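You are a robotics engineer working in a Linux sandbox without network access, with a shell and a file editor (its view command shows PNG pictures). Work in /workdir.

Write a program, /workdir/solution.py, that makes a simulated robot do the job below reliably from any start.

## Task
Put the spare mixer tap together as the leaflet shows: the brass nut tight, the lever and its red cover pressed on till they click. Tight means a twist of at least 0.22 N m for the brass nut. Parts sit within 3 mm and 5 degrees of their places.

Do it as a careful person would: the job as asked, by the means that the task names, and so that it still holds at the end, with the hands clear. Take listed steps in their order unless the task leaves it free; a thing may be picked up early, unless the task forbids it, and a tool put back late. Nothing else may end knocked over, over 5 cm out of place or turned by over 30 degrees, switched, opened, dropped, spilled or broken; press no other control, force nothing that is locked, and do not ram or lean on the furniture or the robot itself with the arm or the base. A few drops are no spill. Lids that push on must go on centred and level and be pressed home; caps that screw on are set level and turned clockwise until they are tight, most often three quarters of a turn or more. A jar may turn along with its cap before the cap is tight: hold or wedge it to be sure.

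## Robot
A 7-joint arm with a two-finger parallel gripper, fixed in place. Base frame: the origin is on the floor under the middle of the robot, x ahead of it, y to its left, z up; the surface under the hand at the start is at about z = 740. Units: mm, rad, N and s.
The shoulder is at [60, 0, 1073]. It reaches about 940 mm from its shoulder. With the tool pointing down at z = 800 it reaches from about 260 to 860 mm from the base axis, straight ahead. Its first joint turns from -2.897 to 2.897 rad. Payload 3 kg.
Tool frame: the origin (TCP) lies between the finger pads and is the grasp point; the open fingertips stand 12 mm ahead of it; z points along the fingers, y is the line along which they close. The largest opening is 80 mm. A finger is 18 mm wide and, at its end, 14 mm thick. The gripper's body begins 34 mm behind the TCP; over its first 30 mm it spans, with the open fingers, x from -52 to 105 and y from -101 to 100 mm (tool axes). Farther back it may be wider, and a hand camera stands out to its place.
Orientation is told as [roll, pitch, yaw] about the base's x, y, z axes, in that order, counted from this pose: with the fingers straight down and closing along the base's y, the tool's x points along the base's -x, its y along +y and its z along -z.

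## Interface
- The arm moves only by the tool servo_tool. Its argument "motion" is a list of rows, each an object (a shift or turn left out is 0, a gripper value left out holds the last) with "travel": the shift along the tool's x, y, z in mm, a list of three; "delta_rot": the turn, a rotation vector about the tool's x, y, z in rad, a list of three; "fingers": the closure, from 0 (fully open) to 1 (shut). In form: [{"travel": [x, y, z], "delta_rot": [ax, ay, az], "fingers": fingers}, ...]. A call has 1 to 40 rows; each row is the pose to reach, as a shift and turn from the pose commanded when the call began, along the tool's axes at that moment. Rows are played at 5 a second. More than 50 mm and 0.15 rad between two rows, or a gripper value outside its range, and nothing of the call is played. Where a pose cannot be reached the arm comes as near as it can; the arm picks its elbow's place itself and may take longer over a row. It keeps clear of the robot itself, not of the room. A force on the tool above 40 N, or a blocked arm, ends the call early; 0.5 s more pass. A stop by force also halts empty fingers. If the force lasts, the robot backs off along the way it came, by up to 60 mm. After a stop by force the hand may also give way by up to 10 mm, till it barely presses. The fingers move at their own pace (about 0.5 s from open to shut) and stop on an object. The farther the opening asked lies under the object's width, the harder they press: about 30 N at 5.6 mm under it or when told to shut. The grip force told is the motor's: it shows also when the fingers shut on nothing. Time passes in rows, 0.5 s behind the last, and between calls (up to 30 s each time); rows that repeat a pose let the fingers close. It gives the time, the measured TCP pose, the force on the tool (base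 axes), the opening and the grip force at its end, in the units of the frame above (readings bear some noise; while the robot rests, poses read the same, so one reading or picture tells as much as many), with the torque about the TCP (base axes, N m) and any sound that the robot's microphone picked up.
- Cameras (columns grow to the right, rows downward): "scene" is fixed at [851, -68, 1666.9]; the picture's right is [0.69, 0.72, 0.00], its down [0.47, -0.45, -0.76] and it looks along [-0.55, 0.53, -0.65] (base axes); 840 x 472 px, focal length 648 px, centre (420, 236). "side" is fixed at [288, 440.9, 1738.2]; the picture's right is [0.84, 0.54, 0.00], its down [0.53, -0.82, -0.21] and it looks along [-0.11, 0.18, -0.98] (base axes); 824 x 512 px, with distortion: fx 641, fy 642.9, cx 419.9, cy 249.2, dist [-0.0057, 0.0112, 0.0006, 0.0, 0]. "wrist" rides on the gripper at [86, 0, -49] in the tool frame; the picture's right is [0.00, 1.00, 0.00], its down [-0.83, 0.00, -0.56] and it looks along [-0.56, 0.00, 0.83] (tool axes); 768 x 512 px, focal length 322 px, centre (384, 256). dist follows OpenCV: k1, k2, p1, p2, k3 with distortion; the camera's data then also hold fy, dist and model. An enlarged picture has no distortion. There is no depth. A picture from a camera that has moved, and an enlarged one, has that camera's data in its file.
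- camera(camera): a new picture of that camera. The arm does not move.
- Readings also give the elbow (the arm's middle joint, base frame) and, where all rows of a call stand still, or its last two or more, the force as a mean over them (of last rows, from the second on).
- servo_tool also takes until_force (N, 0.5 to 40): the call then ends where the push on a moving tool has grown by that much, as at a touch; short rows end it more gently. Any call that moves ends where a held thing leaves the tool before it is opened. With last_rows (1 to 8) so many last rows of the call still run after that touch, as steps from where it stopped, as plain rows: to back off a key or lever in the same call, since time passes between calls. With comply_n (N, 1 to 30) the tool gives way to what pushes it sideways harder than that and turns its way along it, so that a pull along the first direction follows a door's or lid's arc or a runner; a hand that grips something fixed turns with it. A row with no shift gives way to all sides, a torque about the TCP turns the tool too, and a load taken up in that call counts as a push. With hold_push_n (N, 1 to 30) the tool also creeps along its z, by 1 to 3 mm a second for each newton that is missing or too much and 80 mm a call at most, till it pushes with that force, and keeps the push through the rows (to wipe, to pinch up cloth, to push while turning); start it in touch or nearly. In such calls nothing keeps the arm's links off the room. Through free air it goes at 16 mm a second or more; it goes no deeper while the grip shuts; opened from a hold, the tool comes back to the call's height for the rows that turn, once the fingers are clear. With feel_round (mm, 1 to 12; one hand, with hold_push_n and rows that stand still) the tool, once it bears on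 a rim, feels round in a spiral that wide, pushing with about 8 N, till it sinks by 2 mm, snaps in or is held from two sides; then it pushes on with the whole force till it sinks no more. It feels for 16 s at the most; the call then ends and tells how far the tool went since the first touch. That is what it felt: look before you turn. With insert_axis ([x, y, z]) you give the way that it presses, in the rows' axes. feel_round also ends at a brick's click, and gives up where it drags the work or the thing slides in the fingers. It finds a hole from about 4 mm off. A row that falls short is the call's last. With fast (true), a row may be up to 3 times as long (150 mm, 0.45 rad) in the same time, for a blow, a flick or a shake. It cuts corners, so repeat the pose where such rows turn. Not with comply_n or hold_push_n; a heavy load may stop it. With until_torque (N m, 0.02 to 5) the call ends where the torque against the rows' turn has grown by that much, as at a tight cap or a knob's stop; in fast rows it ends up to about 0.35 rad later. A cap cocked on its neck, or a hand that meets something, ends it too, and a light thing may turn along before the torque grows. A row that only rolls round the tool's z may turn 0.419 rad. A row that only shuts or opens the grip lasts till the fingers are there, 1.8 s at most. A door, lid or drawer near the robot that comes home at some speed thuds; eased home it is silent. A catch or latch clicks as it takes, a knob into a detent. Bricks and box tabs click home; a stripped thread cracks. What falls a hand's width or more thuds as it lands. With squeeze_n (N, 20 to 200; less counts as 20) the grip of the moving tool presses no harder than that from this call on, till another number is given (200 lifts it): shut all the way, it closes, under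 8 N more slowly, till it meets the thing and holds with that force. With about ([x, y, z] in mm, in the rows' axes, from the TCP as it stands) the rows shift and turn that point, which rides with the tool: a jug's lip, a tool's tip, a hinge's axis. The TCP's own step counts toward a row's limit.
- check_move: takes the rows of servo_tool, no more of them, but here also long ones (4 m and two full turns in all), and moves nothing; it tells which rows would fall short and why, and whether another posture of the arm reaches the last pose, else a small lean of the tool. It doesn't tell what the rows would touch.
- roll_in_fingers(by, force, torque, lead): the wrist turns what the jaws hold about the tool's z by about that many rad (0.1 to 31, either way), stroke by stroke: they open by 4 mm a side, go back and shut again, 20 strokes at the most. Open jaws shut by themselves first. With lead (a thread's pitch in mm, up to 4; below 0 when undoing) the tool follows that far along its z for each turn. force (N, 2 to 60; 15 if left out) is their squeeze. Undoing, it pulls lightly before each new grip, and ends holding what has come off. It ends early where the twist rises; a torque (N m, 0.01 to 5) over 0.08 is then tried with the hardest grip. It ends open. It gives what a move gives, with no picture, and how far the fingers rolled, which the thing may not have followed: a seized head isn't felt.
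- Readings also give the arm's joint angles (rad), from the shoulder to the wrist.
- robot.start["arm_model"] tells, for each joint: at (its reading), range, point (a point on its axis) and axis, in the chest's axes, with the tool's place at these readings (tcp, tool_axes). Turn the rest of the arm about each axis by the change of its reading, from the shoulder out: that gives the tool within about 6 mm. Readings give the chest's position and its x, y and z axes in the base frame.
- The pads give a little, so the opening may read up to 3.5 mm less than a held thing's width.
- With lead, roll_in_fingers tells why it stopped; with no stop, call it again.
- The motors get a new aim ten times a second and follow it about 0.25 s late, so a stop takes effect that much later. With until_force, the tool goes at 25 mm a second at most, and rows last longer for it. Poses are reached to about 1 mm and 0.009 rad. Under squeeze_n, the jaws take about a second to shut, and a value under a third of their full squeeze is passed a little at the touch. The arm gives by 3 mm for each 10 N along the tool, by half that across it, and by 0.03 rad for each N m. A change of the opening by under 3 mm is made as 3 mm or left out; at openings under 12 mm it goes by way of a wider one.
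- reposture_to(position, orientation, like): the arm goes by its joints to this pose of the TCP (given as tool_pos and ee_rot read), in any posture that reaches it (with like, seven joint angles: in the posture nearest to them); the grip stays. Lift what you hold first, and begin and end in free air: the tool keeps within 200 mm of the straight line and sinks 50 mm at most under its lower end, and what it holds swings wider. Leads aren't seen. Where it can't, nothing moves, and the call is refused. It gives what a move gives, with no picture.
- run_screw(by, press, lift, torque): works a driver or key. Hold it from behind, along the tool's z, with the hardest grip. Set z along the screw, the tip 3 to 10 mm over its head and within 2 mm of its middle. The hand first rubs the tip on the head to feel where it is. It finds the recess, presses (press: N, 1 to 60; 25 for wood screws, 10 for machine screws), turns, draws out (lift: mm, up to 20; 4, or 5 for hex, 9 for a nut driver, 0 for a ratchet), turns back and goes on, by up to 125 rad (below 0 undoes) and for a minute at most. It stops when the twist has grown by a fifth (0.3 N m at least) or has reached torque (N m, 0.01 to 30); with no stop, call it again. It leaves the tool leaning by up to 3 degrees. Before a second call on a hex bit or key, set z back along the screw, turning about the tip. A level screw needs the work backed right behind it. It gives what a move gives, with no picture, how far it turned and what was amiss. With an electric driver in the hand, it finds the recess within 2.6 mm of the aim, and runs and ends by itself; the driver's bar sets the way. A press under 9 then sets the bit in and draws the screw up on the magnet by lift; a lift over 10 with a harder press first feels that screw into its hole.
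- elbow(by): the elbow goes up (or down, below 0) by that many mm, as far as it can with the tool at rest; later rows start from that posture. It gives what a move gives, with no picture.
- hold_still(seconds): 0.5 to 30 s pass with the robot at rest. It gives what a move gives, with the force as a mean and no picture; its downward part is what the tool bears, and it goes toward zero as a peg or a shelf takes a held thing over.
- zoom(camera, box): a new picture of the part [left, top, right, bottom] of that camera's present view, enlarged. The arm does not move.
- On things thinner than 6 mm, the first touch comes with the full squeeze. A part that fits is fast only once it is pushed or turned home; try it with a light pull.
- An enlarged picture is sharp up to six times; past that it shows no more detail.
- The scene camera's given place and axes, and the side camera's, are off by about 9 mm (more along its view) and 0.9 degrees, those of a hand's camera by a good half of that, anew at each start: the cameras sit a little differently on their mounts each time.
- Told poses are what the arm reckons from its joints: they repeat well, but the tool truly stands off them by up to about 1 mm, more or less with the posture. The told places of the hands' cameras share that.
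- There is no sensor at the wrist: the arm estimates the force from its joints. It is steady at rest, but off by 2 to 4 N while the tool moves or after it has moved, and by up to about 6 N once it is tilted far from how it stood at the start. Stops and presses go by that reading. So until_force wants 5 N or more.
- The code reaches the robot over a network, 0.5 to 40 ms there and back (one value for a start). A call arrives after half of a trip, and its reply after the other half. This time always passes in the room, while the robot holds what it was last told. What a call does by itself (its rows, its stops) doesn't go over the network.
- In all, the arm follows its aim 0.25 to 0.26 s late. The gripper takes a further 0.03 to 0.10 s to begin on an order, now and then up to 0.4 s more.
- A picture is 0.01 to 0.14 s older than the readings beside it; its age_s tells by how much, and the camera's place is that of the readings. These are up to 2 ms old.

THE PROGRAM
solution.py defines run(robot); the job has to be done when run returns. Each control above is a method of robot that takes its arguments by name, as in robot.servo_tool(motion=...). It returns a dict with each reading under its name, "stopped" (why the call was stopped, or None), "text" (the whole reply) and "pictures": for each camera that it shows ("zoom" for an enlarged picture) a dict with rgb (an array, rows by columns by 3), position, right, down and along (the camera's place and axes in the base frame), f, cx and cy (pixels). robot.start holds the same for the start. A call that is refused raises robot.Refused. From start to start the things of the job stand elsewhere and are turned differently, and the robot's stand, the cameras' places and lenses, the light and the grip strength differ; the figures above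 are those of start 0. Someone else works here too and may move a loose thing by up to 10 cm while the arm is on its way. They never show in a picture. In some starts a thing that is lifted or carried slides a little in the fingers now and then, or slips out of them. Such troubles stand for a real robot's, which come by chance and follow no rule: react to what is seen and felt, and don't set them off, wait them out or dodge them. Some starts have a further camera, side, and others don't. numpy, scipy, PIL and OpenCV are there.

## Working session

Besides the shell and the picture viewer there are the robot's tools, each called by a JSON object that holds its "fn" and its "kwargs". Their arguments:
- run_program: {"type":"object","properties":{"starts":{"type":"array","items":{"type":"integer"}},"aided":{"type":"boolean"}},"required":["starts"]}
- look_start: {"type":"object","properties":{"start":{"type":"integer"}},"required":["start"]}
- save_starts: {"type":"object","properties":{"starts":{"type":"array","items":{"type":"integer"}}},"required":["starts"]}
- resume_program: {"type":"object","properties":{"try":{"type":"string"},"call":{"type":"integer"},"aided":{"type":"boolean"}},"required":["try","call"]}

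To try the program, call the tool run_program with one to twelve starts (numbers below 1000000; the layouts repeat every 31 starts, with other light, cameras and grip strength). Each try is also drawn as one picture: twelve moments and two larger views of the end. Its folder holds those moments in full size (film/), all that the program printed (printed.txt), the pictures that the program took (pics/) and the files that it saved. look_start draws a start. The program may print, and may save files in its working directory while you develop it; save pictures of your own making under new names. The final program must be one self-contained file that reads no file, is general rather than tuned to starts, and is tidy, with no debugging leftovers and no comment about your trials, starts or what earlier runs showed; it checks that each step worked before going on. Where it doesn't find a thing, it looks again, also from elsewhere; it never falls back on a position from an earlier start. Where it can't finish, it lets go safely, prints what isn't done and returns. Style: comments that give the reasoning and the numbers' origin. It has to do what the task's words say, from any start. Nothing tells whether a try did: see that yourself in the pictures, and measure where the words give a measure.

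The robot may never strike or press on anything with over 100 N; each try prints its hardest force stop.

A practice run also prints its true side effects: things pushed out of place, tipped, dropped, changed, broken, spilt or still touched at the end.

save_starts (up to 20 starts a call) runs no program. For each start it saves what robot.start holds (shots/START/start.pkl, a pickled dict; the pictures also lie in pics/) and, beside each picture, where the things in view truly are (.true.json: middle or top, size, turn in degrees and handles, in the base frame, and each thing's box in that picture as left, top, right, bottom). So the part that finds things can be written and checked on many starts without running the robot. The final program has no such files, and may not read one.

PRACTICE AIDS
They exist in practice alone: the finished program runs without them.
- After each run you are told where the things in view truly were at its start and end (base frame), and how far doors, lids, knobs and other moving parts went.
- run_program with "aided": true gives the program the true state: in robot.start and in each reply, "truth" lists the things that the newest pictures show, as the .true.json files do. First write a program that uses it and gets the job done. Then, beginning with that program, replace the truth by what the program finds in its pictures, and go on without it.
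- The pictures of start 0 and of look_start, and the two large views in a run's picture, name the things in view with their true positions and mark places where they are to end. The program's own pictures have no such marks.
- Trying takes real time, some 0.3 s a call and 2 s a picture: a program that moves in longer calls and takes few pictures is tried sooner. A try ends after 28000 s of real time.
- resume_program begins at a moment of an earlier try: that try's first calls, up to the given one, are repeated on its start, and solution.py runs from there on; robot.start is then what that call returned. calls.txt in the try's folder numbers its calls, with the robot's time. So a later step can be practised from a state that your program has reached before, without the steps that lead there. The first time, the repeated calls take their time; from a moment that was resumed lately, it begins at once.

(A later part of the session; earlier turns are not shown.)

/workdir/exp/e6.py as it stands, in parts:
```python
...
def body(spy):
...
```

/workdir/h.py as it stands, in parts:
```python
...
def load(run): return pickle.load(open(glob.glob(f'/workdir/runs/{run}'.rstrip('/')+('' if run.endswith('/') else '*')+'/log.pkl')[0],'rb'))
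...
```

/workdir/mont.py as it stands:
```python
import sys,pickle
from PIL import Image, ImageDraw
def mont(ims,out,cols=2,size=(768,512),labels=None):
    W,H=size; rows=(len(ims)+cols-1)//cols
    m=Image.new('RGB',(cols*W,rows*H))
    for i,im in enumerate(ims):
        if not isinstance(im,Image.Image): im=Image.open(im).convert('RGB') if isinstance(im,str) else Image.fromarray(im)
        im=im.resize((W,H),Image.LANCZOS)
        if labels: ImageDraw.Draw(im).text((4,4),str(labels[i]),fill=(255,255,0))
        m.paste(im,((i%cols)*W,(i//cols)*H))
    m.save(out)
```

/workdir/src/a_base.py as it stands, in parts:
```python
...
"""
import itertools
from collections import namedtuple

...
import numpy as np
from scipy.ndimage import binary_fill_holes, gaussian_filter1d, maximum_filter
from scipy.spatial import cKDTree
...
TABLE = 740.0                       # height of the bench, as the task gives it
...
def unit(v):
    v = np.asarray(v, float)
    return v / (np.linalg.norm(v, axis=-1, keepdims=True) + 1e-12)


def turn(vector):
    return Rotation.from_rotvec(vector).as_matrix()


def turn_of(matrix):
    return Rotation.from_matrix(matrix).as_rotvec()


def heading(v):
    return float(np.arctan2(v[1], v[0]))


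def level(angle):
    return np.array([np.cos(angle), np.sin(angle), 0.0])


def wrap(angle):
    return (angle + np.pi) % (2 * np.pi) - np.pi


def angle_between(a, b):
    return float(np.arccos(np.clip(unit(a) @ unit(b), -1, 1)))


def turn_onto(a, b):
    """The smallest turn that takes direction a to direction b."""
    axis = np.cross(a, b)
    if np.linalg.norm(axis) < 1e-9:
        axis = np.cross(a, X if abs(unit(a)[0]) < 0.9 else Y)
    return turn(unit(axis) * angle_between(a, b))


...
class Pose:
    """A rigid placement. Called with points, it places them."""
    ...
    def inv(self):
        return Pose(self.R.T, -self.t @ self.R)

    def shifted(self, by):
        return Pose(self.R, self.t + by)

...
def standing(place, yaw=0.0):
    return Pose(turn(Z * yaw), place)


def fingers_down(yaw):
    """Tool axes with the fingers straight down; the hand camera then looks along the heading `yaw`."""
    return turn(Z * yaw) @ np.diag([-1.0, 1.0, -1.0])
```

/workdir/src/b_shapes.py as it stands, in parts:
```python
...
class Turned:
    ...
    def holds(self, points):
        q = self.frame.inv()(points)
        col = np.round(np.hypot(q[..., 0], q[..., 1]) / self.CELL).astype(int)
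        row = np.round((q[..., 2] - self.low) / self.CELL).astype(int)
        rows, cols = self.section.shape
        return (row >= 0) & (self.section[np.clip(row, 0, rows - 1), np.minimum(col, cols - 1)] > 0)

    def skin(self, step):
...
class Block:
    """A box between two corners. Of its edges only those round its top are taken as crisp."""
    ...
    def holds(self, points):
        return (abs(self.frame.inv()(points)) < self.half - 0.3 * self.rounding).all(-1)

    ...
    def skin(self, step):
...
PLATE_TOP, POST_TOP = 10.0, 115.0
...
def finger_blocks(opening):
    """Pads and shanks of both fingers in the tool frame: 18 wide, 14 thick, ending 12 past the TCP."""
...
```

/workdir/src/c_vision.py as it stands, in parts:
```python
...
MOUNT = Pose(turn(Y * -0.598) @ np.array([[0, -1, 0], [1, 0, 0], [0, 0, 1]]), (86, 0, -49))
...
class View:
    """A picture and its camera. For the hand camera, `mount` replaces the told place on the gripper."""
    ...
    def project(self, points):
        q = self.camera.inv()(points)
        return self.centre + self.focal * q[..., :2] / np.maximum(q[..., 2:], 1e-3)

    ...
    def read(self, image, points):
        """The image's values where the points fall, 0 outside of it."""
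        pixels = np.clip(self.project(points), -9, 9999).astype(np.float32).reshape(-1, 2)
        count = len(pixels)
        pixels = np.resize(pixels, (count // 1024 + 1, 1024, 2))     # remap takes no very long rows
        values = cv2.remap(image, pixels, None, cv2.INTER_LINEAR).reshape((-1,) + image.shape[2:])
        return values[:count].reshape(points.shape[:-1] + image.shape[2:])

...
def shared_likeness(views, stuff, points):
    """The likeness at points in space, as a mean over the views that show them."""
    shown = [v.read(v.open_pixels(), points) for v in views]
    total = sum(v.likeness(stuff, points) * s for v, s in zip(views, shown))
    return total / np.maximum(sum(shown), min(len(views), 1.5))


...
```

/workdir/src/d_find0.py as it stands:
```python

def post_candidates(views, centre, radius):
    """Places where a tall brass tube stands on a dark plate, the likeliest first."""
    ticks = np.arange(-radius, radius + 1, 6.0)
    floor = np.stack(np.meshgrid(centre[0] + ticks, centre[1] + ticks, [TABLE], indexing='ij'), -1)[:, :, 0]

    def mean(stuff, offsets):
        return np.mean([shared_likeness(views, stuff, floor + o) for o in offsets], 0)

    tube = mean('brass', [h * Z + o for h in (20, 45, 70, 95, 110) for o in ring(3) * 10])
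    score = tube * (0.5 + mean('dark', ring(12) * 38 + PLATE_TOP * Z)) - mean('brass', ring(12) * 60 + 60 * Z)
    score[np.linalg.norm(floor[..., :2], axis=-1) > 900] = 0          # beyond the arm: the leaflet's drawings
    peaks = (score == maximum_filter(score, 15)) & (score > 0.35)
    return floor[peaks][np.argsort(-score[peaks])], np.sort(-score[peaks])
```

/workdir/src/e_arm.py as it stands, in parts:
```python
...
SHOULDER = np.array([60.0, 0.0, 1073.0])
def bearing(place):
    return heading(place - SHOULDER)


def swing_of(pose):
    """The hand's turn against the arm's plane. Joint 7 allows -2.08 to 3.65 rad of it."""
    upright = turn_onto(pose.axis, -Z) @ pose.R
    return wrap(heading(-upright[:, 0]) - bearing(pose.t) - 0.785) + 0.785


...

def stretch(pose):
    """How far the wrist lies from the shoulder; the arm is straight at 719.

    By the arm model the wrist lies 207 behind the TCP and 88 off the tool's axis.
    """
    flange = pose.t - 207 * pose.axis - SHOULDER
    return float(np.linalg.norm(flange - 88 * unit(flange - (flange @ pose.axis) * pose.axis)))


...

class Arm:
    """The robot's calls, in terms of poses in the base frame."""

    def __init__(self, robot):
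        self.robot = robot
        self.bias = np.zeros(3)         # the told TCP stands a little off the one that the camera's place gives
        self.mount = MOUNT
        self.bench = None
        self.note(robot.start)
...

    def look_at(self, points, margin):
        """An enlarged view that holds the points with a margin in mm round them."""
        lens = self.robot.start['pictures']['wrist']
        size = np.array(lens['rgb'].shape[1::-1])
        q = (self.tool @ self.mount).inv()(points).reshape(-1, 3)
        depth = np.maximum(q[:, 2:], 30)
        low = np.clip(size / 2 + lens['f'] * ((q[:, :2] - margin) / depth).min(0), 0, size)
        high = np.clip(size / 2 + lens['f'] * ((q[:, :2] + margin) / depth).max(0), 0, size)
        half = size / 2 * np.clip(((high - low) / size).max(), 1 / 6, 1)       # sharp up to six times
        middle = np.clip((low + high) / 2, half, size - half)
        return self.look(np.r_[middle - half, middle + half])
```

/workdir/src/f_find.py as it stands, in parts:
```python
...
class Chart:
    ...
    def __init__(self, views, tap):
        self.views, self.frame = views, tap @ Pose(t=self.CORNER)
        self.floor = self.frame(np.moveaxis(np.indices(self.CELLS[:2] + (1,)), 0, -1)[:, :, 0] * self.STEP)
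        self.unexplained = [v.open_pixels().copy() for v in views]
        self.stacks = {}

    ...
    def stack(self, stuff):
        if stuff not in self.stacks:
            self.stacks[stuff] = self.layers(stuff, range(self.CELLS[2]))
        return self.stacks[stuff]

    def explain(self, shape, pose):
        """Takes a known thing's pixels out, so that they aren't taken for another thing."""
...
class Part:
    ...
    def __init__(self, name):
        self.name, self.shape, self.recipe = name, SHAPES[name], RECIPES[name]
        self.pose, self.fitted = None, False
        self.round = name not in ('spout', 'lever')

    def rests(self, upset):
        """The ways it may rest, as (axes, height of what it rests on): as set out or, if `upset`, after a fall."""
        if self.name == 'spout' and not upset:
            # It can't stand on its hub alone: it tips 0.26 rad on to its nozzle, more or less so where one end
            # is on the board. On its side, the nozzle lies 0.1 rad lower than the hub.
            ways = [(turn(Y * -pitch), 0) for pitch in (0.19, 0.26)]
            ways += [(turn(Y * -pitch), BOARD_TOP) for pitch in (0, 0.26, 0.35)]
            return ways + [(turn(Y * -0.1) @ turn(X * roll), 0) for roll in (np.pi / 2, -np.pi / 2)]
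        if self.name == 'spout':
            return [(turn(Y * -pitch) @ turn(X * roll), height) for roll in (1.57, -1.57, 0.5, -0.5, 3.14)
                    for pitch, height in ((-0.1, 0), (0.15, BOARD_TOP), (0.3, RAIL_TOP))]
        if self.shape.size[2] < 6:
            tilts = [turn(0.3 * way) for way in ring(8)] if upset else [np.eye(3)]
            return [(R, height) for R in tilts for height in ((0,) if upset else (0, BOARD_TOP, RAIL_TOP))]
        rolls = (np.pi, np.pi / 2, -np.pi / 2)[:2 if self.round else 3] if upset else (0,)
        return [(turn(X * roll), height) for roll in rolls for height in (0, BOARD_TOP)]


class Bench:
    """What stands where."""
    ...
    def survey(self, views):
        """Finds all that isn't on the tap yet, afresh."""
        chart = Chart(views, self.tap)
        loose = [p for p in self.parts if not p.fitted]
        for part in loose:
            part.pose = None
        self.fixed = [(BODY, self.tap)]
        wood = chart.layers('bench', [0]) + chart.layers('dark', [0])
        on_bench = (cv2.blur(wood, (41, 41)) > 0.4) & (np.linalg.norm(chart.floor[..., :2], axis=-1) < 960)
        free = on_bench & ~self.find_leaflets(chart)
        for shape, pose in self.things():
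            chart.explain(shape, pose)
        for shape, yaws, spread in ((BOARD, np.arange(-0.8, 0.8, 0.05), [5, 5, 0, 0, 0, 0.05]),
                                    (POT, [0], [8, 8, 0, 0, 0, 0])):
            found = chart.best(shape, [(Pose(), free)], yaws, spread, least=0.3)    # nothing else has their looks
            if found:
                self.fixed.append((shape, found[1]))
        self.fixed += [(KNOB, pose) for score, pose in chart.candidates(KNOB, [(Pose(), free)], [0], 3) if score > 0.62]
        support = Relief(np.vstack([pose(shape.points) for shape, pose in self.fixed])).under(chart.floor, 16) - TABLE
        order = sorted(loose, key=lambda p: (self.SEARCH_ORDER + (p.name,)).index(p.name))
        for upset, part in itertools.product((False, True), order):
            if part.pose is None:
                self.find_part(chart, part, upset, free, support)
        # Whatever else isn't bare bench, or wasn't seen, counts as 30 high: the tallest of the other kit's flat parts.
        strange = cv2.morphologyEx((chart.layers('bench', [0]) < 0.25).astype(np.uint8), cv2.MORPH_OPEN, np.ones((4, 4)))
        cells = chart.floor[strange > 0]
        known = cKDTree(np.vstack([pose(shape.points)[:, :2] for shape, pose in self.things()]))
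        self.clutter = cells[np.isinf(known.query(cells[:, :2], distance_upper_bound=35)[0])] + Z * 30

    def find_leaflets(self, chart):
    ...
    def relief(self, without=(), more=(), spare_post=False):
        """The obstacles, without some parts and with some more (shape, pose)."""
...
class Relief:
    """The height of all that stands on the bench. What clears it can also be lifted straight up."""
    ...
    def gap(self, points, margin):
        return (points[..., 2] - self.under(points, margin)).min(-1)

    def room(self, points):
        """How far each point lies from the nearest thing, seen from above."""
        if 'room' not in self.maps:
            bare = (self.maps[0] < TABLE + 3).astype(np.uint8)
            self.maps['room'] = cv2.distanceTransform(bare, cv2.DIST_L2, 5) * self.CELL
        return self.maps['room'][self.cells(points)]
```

```bash
cd /workdir && mkdir -p bak && cp -r src bak/src_a && python - <<'E'
s=open('src/d_find0.py').read()
s=s.replace("    return floor[peaks][np.argsort(-score[peaks])], np.sort(-score[peaks])\n","""    return list(floor[peaks][np.argsort(-score[peaks])])


def plate_yaw(views, post):
    \"\"\"How the plate is turned, by its dark corners and its two metal tabs. Its y points away from the robot.\"\"\"
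    yaws = bearing(post) + np.linspace(-np.pi, 0, 61)
    corners = list(itertools.product((-43, 43), (-43, 43), [PLATE_TOP]))
    tabs = list(itertools.product((-66, -58, 58, 66), (-7, 7), [2]))
    score = sum(shared_likeness(views, stuff, np.stack([standing(post, y)(points) for y in yaws])).mean(1)
                for stuff, points in (('dark', corners), ('chrome', tabs)))
    return yaws[np.argmax(gaussian_filter1d(score, 1.5))]
""")
open('src/d_find0.py','w').write(s)

s=open('src/e_arm.py').read()
a=s.index('def stretch(pose)'); b=s.index('class Arm:')
s=s[:a]+'''def reachable(pose):
    """Whether the arm takes this pose with its elbow up.

    By the arm model the wrist lies 207 behind the TCP and 88 off the tool's axis, and the arm's two links are
    326.6 and 392.8 long, so it is straight at 719. Joint 6 lets the tool point 0.58 rad above the forearm.
    """
    flange = pose.t - 207 * pose.axis - SHOULDER
    out = unit(flange * [1, 1, 0])
    lean = np.arctan2(pose.axis @ out, -pose.axis[2])
    wrist = flange - 88 * (np.cos(lean) * out + np.sin(lean) * Z)
    span = np.linalg.norm(wrist)
    if not 270 < span < 706 or abs(pose.axis @ np.cross(Z, out)) > 0.5:
        return False
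    forearm_dip = np.arccos((span ** 2 + 392.8 ** 2 - 326.6 ** 2) / (2 * span * 392.8)) - np.arcsin(wrist[2] / span)
    return forearm_dip + 0.21 + lean - np.pi / 2 < 0.45 and -1.8 < swing_of(pose) < 3.35


def poses_between(start, goal, stride, spin):
    """Rows from one pose to another that speed up and slow down gently and keep joint 7 within its range.

    Long ways bend round the robot.
    """
    leans = [turn_of(turn_onto(-Z, p.axis)) for p in (start, goal)]
    yaw, arc = bearing(start.t) + swing_of(start), wrap(bearing(goal.t) - bearing(start.t))
    yaw_change = arc + swing_of(goal) - swing_of(start)
    arc *= np.linalg.norm(goal.t - start.t) > 150
    first, last = start.t - SHOULDER, turn(Z * -arc) @ (goal.t - SHOULDER)
    length = np.hypot(np.linalg.norm(last - first), arc * max(np.linalg.norm(p[:2]) for p in (first, last)))
    rows = max(length / stride, (abs(yaw_change) + np.linalg.norm(leans[1] - leans[0])) / spin)
    speeds = np.ones(int(np.ceil(rows + 1e-6)))
    if rows > 2:
        speeds = np.r_[0.4, speeds[1:], 0.6, 0.25]
    return [Pose(turn(leans[0] + s * (leans[1] - leans[0])) @ fingers_down(yaw + s * yaw_change),
                 SHOULDER + turn(Z * s * arc) @ (first + s * (last - first))) for s in np.cumsum(speeds) / speeds.sum()]


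class Arm:
    """The robot's calls, in terms of poses in the base frame."""

    def __init__(self, robot):
        self.robot = robot
        self.biases = [np.zeros(3)]         # the told TCP stands a little off the one that the camera's place gives
        self.mount = MOUNT
        self.bench = None
        self.clicks = 0
        self.note(robot.start)

    def note(self, reply):
        self.reply = reply
        self.tool = Pose(Rotation.from_euler('xyz', reply['ee_rot']).as_matrix() @ fingers_down(0),
                         reply['tool_pos'] + np.mean(self.biases[-6:], 0))
        self.opening = reply['gripper_width']
        self.force = np.array(reply['wrist_force'])
        self.stopped = reply['stopped']
        self.clicks += any(word in str(reply.get('heard')) for word in ('click', 'snap'))

    def play(self, poses, opening=None, **options):
        """Moves through the poses. True if nothing stopped the move."""
        grip = {} if opening is None else {'fingers': float(np.clip(1 - opening / 80, 0, 1))}
        while poses:
            steps = [self.tool.inv() @ p for p in poses[:40]]
            count = next((k for k, s in enumerate(steps) if np.linalg.norm(turn_of(s.R)) > 2.9), len(steps))
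            rows = [dict(travel=s.t.tolist(), delta_rot=turn_of(s.R).tolist(), **grip) for s in steps[:count]]
            self.note(self.robot.servo_tool(motion=rows, **options))
            if self.stopped or np.linalg.norm(poses[count - 1].t - self.tool.t) > 12:
                return False
            poses = poses[count:]
        return True

    def go(self, *goals, stride=42.0, spin=0.125, **options):
        poses = [self.tool]
        for goal in goals:
            poses += poses_between(poses[-1], goal, stride, spin)
        done = self.play(poses[1:] + poses[-1:], **options)
        print('      miss', self.tool.t - goal.t, turn_of(self.tool.R @ goal.R.T) * 1000)  #DBG
        return done

    def shift(self, by, **options):
        return self.go(self.tool.shifted(np.array(by, float)), **options)

    def settle(self, goal, within=0.4):
        """A move ends up to a millimetre off; a few small moves take that out."""
        for _ in range(4):
            if np.linalg.norm(goal.t - self.tool.t) < within and angle_between(goal.axis, self.tool.axis) < 0.008:
                return
            self.go(goal, stride=10)

    def raise_elbow(self):
        """The elbow drifts sideways from move to move, till the arm would meet itself. This sets it upright."""
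        flange = self.tool.t - 207 * self.tool.axis
        if abs((self.reply['elbow'] - SHOULDER) @ level(bearing(flange) + np.pi / 2)) > 50:
            self.note(self.robot.elbow(by=400))

    def grip(self, opening, rows=3, **options):
        self.play([self.tool] * rows, opening, **options)

    def look(self, box=None):
        """A view from the hand camera: all of it, or the box (left, top, right, bottom) enlarged."""
        if box is None:
            picture = self.robot.camera(camera='wrist')['pictures']['wrist']
        else:
            picture = self.robot.zoom(camera='wrist', box=[int(round(b)) for b in box])['pictures']['zoom']
        view = View(picture, self.bench, self.mount, self.opening)
        self.biases.append(view.tool.t - self.reply['tool_pos'])
        self.tool = view.tool
        return view

'''+s[s.index('    def look_at'):]
open('src/e_arm.py','w').write(s)

s=open('src/f_find.py').read()
s=s.replace("self.views, self.frame = views, tap @ Pose(t=self.CORNER)","self.views, self.frame = views, Pose(tap.R, (*tap.t[:2], TABLE)) @ Pose(t=self.CORNER)")
s=s.replace('''        if found:
            part.pose = found[1]
            chart.explain(part.shape, part.pose)
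''','''        if found:
            part.pose = found[1]
            chart.explain(part.shape, part.pose)
            self.rest(part)

    def rest(self, part):
        """Sets an upright part exactly on what is under it: pictures tell the height worse than the bench does."""
        if part.pose.tilt < 0.06:
            foot = part.pose(part.shape.points[part.shape.points[:, 2] < 0.5])
            under = Relief(np.vstack([pose(shape.points) for shape, pose in self.fixed])).under(foot, 0)
            drop = part.pose.t[2] - np.percentile(under, 92)
            if abs(drop) < 9:
                part.pose = standing(part.pose.t - Z * drop, part.pose.yaw)
''')
open('src/f_find.py','w').write(s)
E
cat > src/g_plan.py <<'E'


# ---------------------------------------------------------------------------------------------- planning

HOVER = 60.0        # the hand takes its last look from this far back along its axis
# The gripper's body as the task gives it, and the wrist behind it.
HAND = np.vstack([Block((-52, -101, -100), (105, 101, -34), 'white').skin(11)[0],
                  Block((-60, -60, -260), (60, 60, -100), 'white').skin(20)[0]])

# `tool` is the tool's pose in the part's frame; `opening` is how far the fingers stand open before they shut.
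Grasp = namedtuple('Grasp', 'tool width opening')


@functools.lru_cache(None)
def finger_points(opening):
    return np.vstack([block.skin(4)[0] for block in finger_blocks(opening)])


def hand_clears(relief, tool, grasp, spare=0.0):
    """Whether the hand can come to the tool pose along its axis and shut there, with `spare` mm to the sides."""
    if relief.gap(tool(finger_points(grasp.width)), 2) < 0.2:
        return False
    for back in (0, 12, 30, HOVER):
        pose = tool.shifted(-back * tool.axis)
        if relief.gap(pose(finger_points(grasp.opening)), 3 + spare / 2) < 0.2 or relief.gap(pose(HAND), 8 + spare) < 4:
            return False
    return True


def fits_hand(shape, grasp):
    """Whether the part itself leaves room for fingers and body."""
    fingers = finger_points(grasp.width + 6)
    if any(shape.holds(grasp.tool(fingers + shift)).any() for shift in (Z * 1.5, Z * -8, X * 1.5, X * -1.5)):
        return False
    points = grasp.tool.inv()(shape.points)
    return not ((points > (-56, -105, -300)) & (points < (109, 105, -31))).all(1).any()


def usable(part, ranked, relief):
    """Of (cost, grasp) pairs, those that the arm can do: the cheapest first, but tight ones later."""
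    tight = []
    for cost, grasp in sorted(ranked, key=lambda r: r[0]):
        while tight and tight[0][0] < cost:
            yield tight.pop(0)[1]
        tool = part.pose @ grasp.tool
        if hand_clears(relief, tool, grasp) and reachable(tool) and reachable(tool.shifted(-HOVER * tool.axis)) \
                and fits_hand(part.shape, grasp):
            if hand_clears(relief, tool, grasp, 12):
                yield grasp
            else:
                tight.append((cost + 0.3, grasp))
    yield from (grasp for _, grasp in tight)


def openings(hold):
    """(cost, opening): 8 mm of play for each finger, or 4 where room is short."""
    return (0, hold.width + 16), (0.35, hold.width + 8)


def at_tap(part, grasp, tap, height):
    """The tool pose that has the part upright over the tap, with its bottom at a height."""
    if part.round:
        R = fingers_down(bearing(tap.t)) @ grasp.tool.R.T
        return Pose(turn_onto(R[:, 2], Z) @ R, tap.t + Z * height) @ grasp.tool
    return tap.shifted(Z * height) @ grasp.tool


def mounting_grasps(part, relief, tap):
    """Grasps from straight above the part, with which it can go on the tap."""
    if part.pose.tilt > 0.55:
        return
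    hold, ranked = part.recipe.holds[0], []
    for yaw, (rank, height), (extra, opening) in itertools.product(
            np.arange(-24, 24) * np.pi / 24, enumerate(part.recipe.heights), openings(hold)):
        R = fingers_down(yaw)
        grasp = Grasp(Pose(R, Z * height + hold.offset * R[:, 1]), hold.width, opening)
        cost = extra + 0.4 * rank + 0.06 * abs(swing_of(part.pose @ grasp.tool))
        if not part.round:
            # The fingers close across the pipe or handle, and that had best point away from the camera.
            cost += 0.6 * abs(np.sin(yaw)) + 0.25 * (np.cos(yaw) > 0)
            if abs(np.sin(yaw)) > 0.8 or not reachable(at_tap(part, grasp, tap, part.recipe.over)):
                continue
        ranked.append((cost, grasp))
    yield from usable(part, ranked, relief)


def any_grasps(part, relief):
    """All grasps across one of the part's holds, with the tool leaning by up to 0.92 rad."""
    ranked = []
    for rank, hold in enumerate(part.recipe.holds):
        frame = turn_onto(Z, hold.axis)
        for yaw, pitch in itertools.product(np.arange(24) * np.pi / 12, np.arange(-24, 24) * np.pi / 24):
            R = frame @ fingers_down(yaw) @ turn(Y * pitch)
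            lean = np.arccos(np.clip(-part.pose.R[2] @ R[:, 2], -1, 1))
            if lean > 0.92:
                continue
            # The hold's axis passes `depth` ahead of the TCP; a pad spans -7 to 12 along the finger and 9 each way.
            depth = 2.0 + 3 * abs(np.sin(pitch))
            line = np.arange(-14, 14.1, 0.5)
            on_pad = line[(abs(line * np.sin(pitch)) < 8.5) & (abs(depth - line * np.cos(pitch) - 2.5) < 9)]
            for along in np.arange(-hold.half - 6, hold.half + 9, 2.0):
                touch = 0.5 * (abs(along + on_pad) < hold.half).sum()
                if touch >= min(7, hold.half):
                    place = hold.middle + along * hold.axis - depth * R[:, 2] + hold.offset * R[:, 1]
                    cost = lean + 0.2 * rank + 0.05 * max(0, 14 - touch) + 0.004 * abs(along)
                    ranked += [(cost + extra, Grasp(Pose(R, place), hold.width, opening))
                               for extra, opening in openings(hold)]
    return usable(part, ranked, relief)


def free_spots(relief, near, tap):
    """Bare places on the bench within easy reach, the roomiest and nearest first."""
    spots = np.array([SHOULDER * [1, 1, 0] + level(bearing(tap.t) + angle) * radius + Z * TABLE
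                      for angle in np.arange(-0.7, 0.5, 0.05) for radius in range(340, 660, 20)])
    cost = 0.15 * np.linalg.norm(spots - near, axis=1) - np.minimum(relief.room(spots), 130)
    chosen = []
    for spot in spots[np.argsort(cost)]:
        if relief.room(spot) > 55 and all(np.linalg.norm(spot - c) > 55 for c in chosen):
            chosen.append(spot)
    return chosen[:8]


def set_upon(shape, R, spot):
    """The pose with these axes that has the shape's middle over a spot and its lowest point on the bench."""
    return Pose(R, spot - R @ shape.middle * [1, 1, 0] - Z * (shape.points @ R[2]).min())


def place_for(part, grasp, R, relief, spots, yaws, wanted):
    """The first spot and turn about the vertical at which the held part can be set down and is `wanted`."""
    for spot, yaw in itertools.product(spots, yaws):
        pose = set_upon(part.shape, turn(Z * yaw(spot)) @ R, spot)
        tool = pose @ grasp.tool
        if relief.room(pose(part.shape.points)).min() > 28 and hand_clears(relief, tool, grasp, 12) \
                and reachable(tool) and reachable(tool.shifted(-HOVER * tool.axis)) and wanted(pose):
            return pose
    return None


def plan_move(part, relief, later, tap):
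    """How to get a part to where it can be taken for mounting, as (grasp, pose to set it down in).

    `later` is the relief as it will be when the part is needed. A part that can't be stood up where it lies
    is first laid down in the open, with its top away from the robot.
    """
    spots, bare = free_spots(later, part.pose.t, tap), Relief(np.zeros((0, 3)))
    top = part.pose.R @ part.upright.T @ Z
    trial = copy.copy(part)

    def mountable(pose):
        trial.pose = part.settled(pose)
        return next(mounting_grasps(trial, later, tap), None) is not None

    turns = [lambda spot, k=k: bearing(spot) - bearing(part.pose.t) + k * np.pi / 8
             for k in sorted(range(-8, 8), key=abs)]
    grasps = list(itertools.islice(any_grasps(part, relief), 1 if part.pose.tilt < 0.55 else None))
    # Set down up to 0.3 rad short of upright, a part falls the rest of the way by itself.
    for short in (0, 0.15, 0.3):
        axis = unit(np.cross(top, Z))
        R = turn(axis * max(0, angle_between(top, Z) - short)) @ part.pose.R
        standing_up = set_upon(part.shape, R, Z * TABLE)
        fitting = (g for g in grasps if (standing_up @ g.tool).axis[2] < -0.6
                   and hand_clears(bare, standing_up @ g.tool, g))
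        for grasp in itertools.islice(fitting, 12):
            pose = place_for(part, grasp, R, later, spots, turns, mountable)
            if pose:
                return grasp, pose
    away = [lambda spot, k=k: bearing(spot) - heading(top) + k for k in (0, 0.2, -0.2)]
    for grasp in grasps[:12]:
        pose = place_for(part, grasp, part.pose.R, later, spots, away, lambda p: np.linalg.norm(p.t[:2]) < 600)
        if pose:
            return grasp, pose
    return None
E
python - <<'E'
s=open('/workdir/src/a_base.py').read()
s=s.replace("import itertools\n","import copy\nimport functools\nimport itertools\n").replace("binary_fill_holes, ","")
open('/workdir/src/a_base.py','w').write(s)
s=open('/workdir/src/f_find.py').read()
s=s.replace('''        self.round = name not in ('spout', 'lever')

''','''        self.round = name not in ('spout', 'lever')
        self.upright = turn(Y * -0.26 * (name == 'spout'))      # the spout tips from its hub on to its nozzle

    def settled(self, pose):
        """Where it ends up when it is let go in a pose that is nearly upright."""
        R = turn_onto(pose.R @ self.upright.T @ Z, Z) @ pose.R
        return Pose(R, (*pose.t[:2], TABLE - (self.shape.points @ R[2]).min()))

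''')
s=s.replace('''            # It can't stand on its hub alone: it tips 0.26 rad on to its nozzle, more or less so where one end
            # is on the board. On its side, the nozzle lies 0.1 rad lower than the hub.
''','''            # It tips more or less where one end is on the board. On its side, the nozzle lies 0.1 rad lower.
''')
open('/workdir/src/f_find.py','w').write(s)
E
cat > t33.py <<'E'
exec(open('h.py').read())
def loadbench(s):
    o=pickle.load(open(f'/tmp/bench{s}.pkl','rb')); F=[(globals()[n],Pose(R,t)) for n,R,t in o['fixed']]
    B=Bench(F[0][1]); B.fixed=[F[0]]+[(sh,Pose(p.R,(*p.t[:2],TABLE))) for sh,p in F[1:]]; B.leaflets=o['leaflets']; B.clutter=o['clutter']
    for p,q in zip(B.parts,o['parts']): p.pose=Pose(*q); B.rest(p)
    return B
def show(B,p,g,pose=None):
    t=(pose or p.pose)@g.tool; return 'at%s sw%.1f lean%.2f op%.0f'%(B.tap.inv()(t.t).round(),swing_of(t),angle_between(t.axis,-Z),g.opening-g.width)
if __name__=='__main__':
  for s in map(int,sys.argv[1:]):
    B=loadbench(s); print('==',s)
    for p in B.parts:
        t0=time.time(); rel=B.relief([p]); g=next(mounting_grasps(p,rel,B.tap),None)
        if g: 
            if g.opening-g.width<10 or not p.round: print('  ',p.name,'direct',show(B,p,g),'%.1fs'%(time.time()-t0))
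            continue
        for k in range(3):
            m=plan_move(p,rel,rel,B.tap)
            if not m: print('  ',p.name,'NO PLAN',B.tap.inv()(p.pose.t).round(),np.linalg.norm(p.pose.t[:2]).round(),'%.1fs'%(time.time()-t0)); break
            print('  ',p.name,'move',show(B,p,m[0]),'part',m[0].tool.t.round(),m[0].tool.R[:,1],'->',show(B,p,*m),'tilt %.2f'%m[1].tilt,'%.1fs'%(time.time()-t0))
            p.pose=m[1] if m[1].tilt>.8 else p.settled(m[1])
            if next(mounting_grasps(p,rel,B.tap),None): break
E
export OMP_NUM_THREADS=1; (python t33.py 0 1 2 3 4 6 7 > /tmp/a.txt 2>&1 & python t33.py 8 9 10 11 12 13 14 15 > /tmp/b.txt 2>&1; wait; cat /tmp/a.txt /tmp/b.txt)
```

```text
== 0
   base seal NO PLAN [-173.  -48.   12.] 573.0 0.3s
   spout direct at[-18. 112.  52.] sw3.2 lean0.19 op16 0.1s
   cartridge move at[236.  70.  49.] sw-1.0 lean0.13 op16 part [-0.  0. 48.] [0. 1. 0.] -> at[ 267. -209.   49.] sw-1.0 lean0.13 op16 tilt 0.00 0.4s
   lever NO PLAN [ 99. 181.   0.] 864.0 0.7s
== 1
   base seal NO PLAN [-155.  -38.   12.] 581.0 0.3s
   spout move at[-324.  -75.   26.] sw-0.2 lean0.24 op16 part [-61.  -5.  43.] [0.38 0.26 0.89] -> at[ 109. -216.   27.] sw-1.7 lean0.24 op16 tilt 1.57 2.2s
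   spout move at[ 174. -213.   31.] sw0.5 lean0.67 op16 part [ 1. -3. 61.] [-0.97 -0.26  0.  ] -> at[ 149. -169.   67.] sw2.7 lean0.72 op16 tilt 0.31 7.5s
   lever direct at[194.  93.  18.] sw-0.5 lean0.00 op16 0.1s
   red cover NO PLAN [ 50. 164.   0.] 816.0 0.4s
== 2
   plinth ring move at[-14. 125.  14.] sw3.3 lean0.13 op16 part [ 0. -0. 14.] [ 1. -0. -0.] -> at[  50. -240.   14.] sw3.3 lean0.13 op16 tilt 0.00 0.2s
   spout move at[-316.  -87.   25.] sw-0.1 lean0.24 op16 part [-61.  -5.  43.] [0.38 0.26 0.89] -> at[-205. -234.   26.] sw-1.7 lean0.24 op16 tilt 1.57 2.0s
   spout move at[-159. -189.   31.] sw0.5 lean0.67 op16 part [ 1. -3. 61.] [-0.97 -0.26  0.  ] -> at[-214. -257.   67.] sw3.1 lean0.73 op16 tilt 0.31 6.4s
   slip ring NO PLAN [-198.  127.   12.] 795.0 0.3s
   lever direct at[226.  30.  18.] sw-0.2 lean0.00 op16 0.1s
== 3
   base seal NO PLAN [-210. -140.   12.] 486.0 0.3s
   slip ring NO PLAN [-190.  -53.   12.] 570.0 0.3s
   spout direct at[-298. -122.   60.] sw-0.6 lean0.00 op16 0.1s
   dome cover move at[ -47. -110.   28.] sw0.2 lean0.13 op16 part [ 0.  0. 28.] [-1.  0.  0.] -> at[ -76. -142.   28.] sw0.6 lean0.13 op16 tilt 0.00 0.4s
   lever direct at[ 251. -184.   18.] sw2.2 lean0.00 op16 0.1s
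== 4
   base seal NO PLAN [-162. -125.   12.] 572.0 0.3s
   plinth ring NO PLAN [106. 165.   0.] 836.0 0.4s
   spout direct at[-210. -211.   53.] sw1.1 lean0.27 op16 0.1s
   lever move at[196.  37.  20.] sw0.5 lean0.00 op16 part [ 0.  0. 20.] [ 0.71  0.71 -0.  ] -> at[212.  -7.  20.] sw0.5 lean0.00 op16 tilt 0.00 0.3s
== 6
   base seal NO PLAN [-147.  -43.   11.] 582.0 0.3s
   plinth ring NO PLAN [  77. -135.   -1.] 573.0 0.4s
   spout direct at[  -1. -132.   53.] sw-1.2 lean0.27 op16 0.1s
   cartridge move at[187. 104.  48.] sw-0.6 lean0.13 op16 part [-0. -0. 48.] [-0.5   0.87  0.  ] -> at[ 297. -181.   48.] sw-0.6 lean0.13 op16 tilt 0.00 0.4s
   lever direct at[243. -25.  17.] sw2.3 lean0.00 op16 0.1s
   red cover move at[295.  95.  16.] sw2.7 lean0.52 op16 part [-2. -1. 17.] [ 0.5  -0.87 -0.  ] -> at[-185. -199.   16.] sw1.1 lean0.52 op16 tilt 0.00 0.4s
== 7
   base seal NO PLAN [-110. -100.   12.] 583.0 0.3s
   slip ring NO PLAN [-130.  -12.   12.] 673.0 0.3s
   spout direct at[-254.  -23.   65.] sw3.2 lean0.21 op16 0.1s
   lever direct at[137.  -5.  18.] sw1.4 lean0.00 op16 0.1s
   red cover NO PLAN [237. 206.   0.] 899.0 0.4s
== 8
   base seal NO PLAN [-124. -103.   12.] 568.0 0.3s
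   spout direct at[-294.  -49.   57.] sw-0.1 lean0.43 op16 0.1s
   lever direct at[ 88. -97.  18.] sw0.8 lean0.00 op16 0.1s
   red cover NO PLAN [112. 126.  -0.] 847.0 0.4s
== 9
   base seal NO PLAN [-205.  -76.   13.] 543.0 0.3s
   plinth ring move at[124. 143.  17.] sw0.1 lean0.26 op16 part [-0. -1. 17.] [-0.97  0.26  0.  ] -> at[ 152. -165.   17.] sw0.1 lean0.26 op16 tilt 0.00 0.3s
   slip ring NO PLAN [-194.   12.   13.] 631.0 0.3s
   spout direct at[-294.  -65.   61.] sw-0.3 lean0.00 op16 0.1s
   slip ring NO PLAN [-182.  102.   13.] 722.0 0.3s
   dome cover move at[ 28. 147.  30.] sw1.3 lean0.39 op16 part [ 1. -1. 29.] [-0.5  -0.87  0.  ] -> at[ 316. -210.   30.] sw0.9 lean0.39 op16 tilt 0.00 0.8s
   lever direct at[223.  52.  19.] sw0.7 lean0.00 op16 0.1s
   red cover NO PLAN [309. 109.   1.] 909.0 0.5s
== 10
   base seal NO PLAN [-184.  -85.   12.] 589.0 0.3s
   plinth ring move at[198.   5.  14.] sw2.1 lean0.13 op16 part [-0.  0. 14.] [-0. -1.  0.] -> at[ 151. -145.   14.] sw2.1 lean0.13 op16 tilt 0.00 0.2s
   spout direct at[-280.   22.   66.] sw-0.4 lean0.35 op16 0.1s
   slip ring NO PLAN [-170.    4.   12.] 680.0 0.3s
   cartridge move at[ -7. 162.  51.] sw3.1 lean0.52 op16 part [-0. -2. 51.] [ 0.97 -0.26 -0.  ] -> at[-105. -243.   51.] sw2.3 lean0.52 op16 tilt 0.00 0.9s
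   dome cover move at[101.  65.  14.] sw2.2 lean0.13 op16 part [-0. -0. 14.] [ 0.26 -0.97 -0.  ] -> at[ 268. -253.   14.] sw2.2 lean0.13 op16 tilt 0.00 0.2s
   lever direct at[   2. -155.   18.] sw1.2 lean0.00 op16 0.1s
   red cover move at[-79. 167.  15.] sw3.3 lean0.39 op16 part [ 0. -1. 15.] [ 1. -0. -0.] -> at[-255. -228.   15.] sw-1.4 lean0.39 op16 tilt 0.00 0.3s
== 11
   base seal NO PLAN [-168.  -85.   12.] 588.0 0.3s
   slip ring NO PLAN [-158.   95.   12.] 765.0 0.3s
   spout direct at[-280.   30.   66.] sw1.6 lean0.35 op16 0.1s
   slip ring NO PLAN [-163.    5.   12.] 676.0 0.3s
   lever direct at[209. 116.  18.] sw0.6 lean0.00 op16 0.1s
   red cover NO PLAN [22. 86. -0.] 760.0 0.5s
== 12
   spout move at[-339.  -59.   27.] sw-0.2 lean0.07 op16 part [-60.  -5.  40.] [ 0.4  -0.    0.92] -> at[-150. -218.   27.] sw-1.7 lean0.07 op16 tilt 1.55 1.5s
   spout move at[-101. -178.   33.] sw0.4 lean0.65 op16 part [ 0. -3. 61.] [-1.  0.  0.] -> at[ 348. -289.   69.] sw0.0 lean0.66 op16 tilt 0.41 4.9s
   cartridge move at[ 61. 112.  54.] sw3.1 lean0.39 op16 part [-0. -1. 55.] [ 0.97 -0.26 -0.  ] -> at[  26. -205.   54.] sw2.7 lean0.39 op16 tilt 0.00 1.0s
   lever NO PLAN [  36. -100.   -1.] 562.0 0.7s
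   red cover move at[144. 159.  14.] sw0.6 lean0.26 op16 part [ 0. -1. 15.] [-0.97 -0.26  0.  ] -> at[128. -95.  14.] sw1.4 lean0.26 op16 tilt 0.00 0.2s
== 13
   base seal NO PLAN [-206.  -39.   12.] 667.0 0.3s
   slip ring NO PLAN [-175.  137.   12.] 828.0 0.3s
   spout NO PLAN [-323.   69.   28.] 812.0 1.2s
   lever move at[327. 140.  18.] sw3.1 lean0.13 op16 part [-0. -0. 18.] [ 0.5  -0.87 -0.  ] -> at[458. -82.  18.] sw3.1 lean0.13 op16 tilt 0.00 0.2s
== 14
   base seal NO PLAN [-135.  -52.   12.] 576.0 0.3s
   slip ring NO PLAN [-130.   37.   12.] 664.0 0.3s
   spout direct at[-227.   27.   67.] sw0.3 lean0.36 op16 0.1s
   lever NO PLAN [203. 251.   0.] 900.0 0.7s
== 15
   base seal NO PLAN [-165.  -21.   12.] 647.0 0.3s
   slip ring NO PLAN [-171.  158.   12.] 826.0 0.3s
   spout direct at[   4. -155.   54.] sw1.4 lean0.27 op16 0.1s
   lever move at[314. 107.  25.] sw3.2 lean0.39 op16 part [-1.  1. 25.] [-0.5  -0.87  0.  ] -> at[ 372. -138.   25.] sw3.2 lean0.39 op16 tilt 0.00 0.8s
   red cover NO PLAN [ 51. 171.  -0.] 857.0 0.4s
```

```bash
cd /workdir && export OMP_NUM_THREADS=1 && cat > t34.py <<'E'
exec(open('h.py').read())
ims=[]
for s in (0,1,2,3,4,6,7,8,9,10,11,12):
    st=pickle.load(open(f'shots/{s}/start.pkl','rb')); p=st['pictures']['scene']; v=View(p,np.zeros(3))
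    T=Pose(Rotation.from_euler('xyz',st['ee_rot']).as_matrix()@fingers_down(0),st['tool_pos'])
    c=v.project(T(np.array([[20,0,-70.]])))[0].astype(int)
    im=cv2.copyMakeBorder(p['rgb'],200,200,200,200,0)[c[1]+200-75:c[1]+200+75,c[0]+200-100:c[0]+200+100]
    im=cv2.resize(im,None,fx=2.4,fy=2.4,interpolation=cv2.INTER_CUBIC)
    P=np.array([(-52,-101,-34),(105,-101,-34),(105,101,-34),(-52,101,-34)],float)
    uv=(v.project(T(P))-c+[100,75]+.5)*2.4
    cv2.polylines(im,[uv.astype(np.int32)],True,(0,255,0),1); ims.append(im)
cv2.imwrite('/tmp/m.png',np.vstack([np.hstack(ims[k:k+4]) for k in (0,4,8)])[...,::-1])
E
python t34.py
```

```text
(no output)
```

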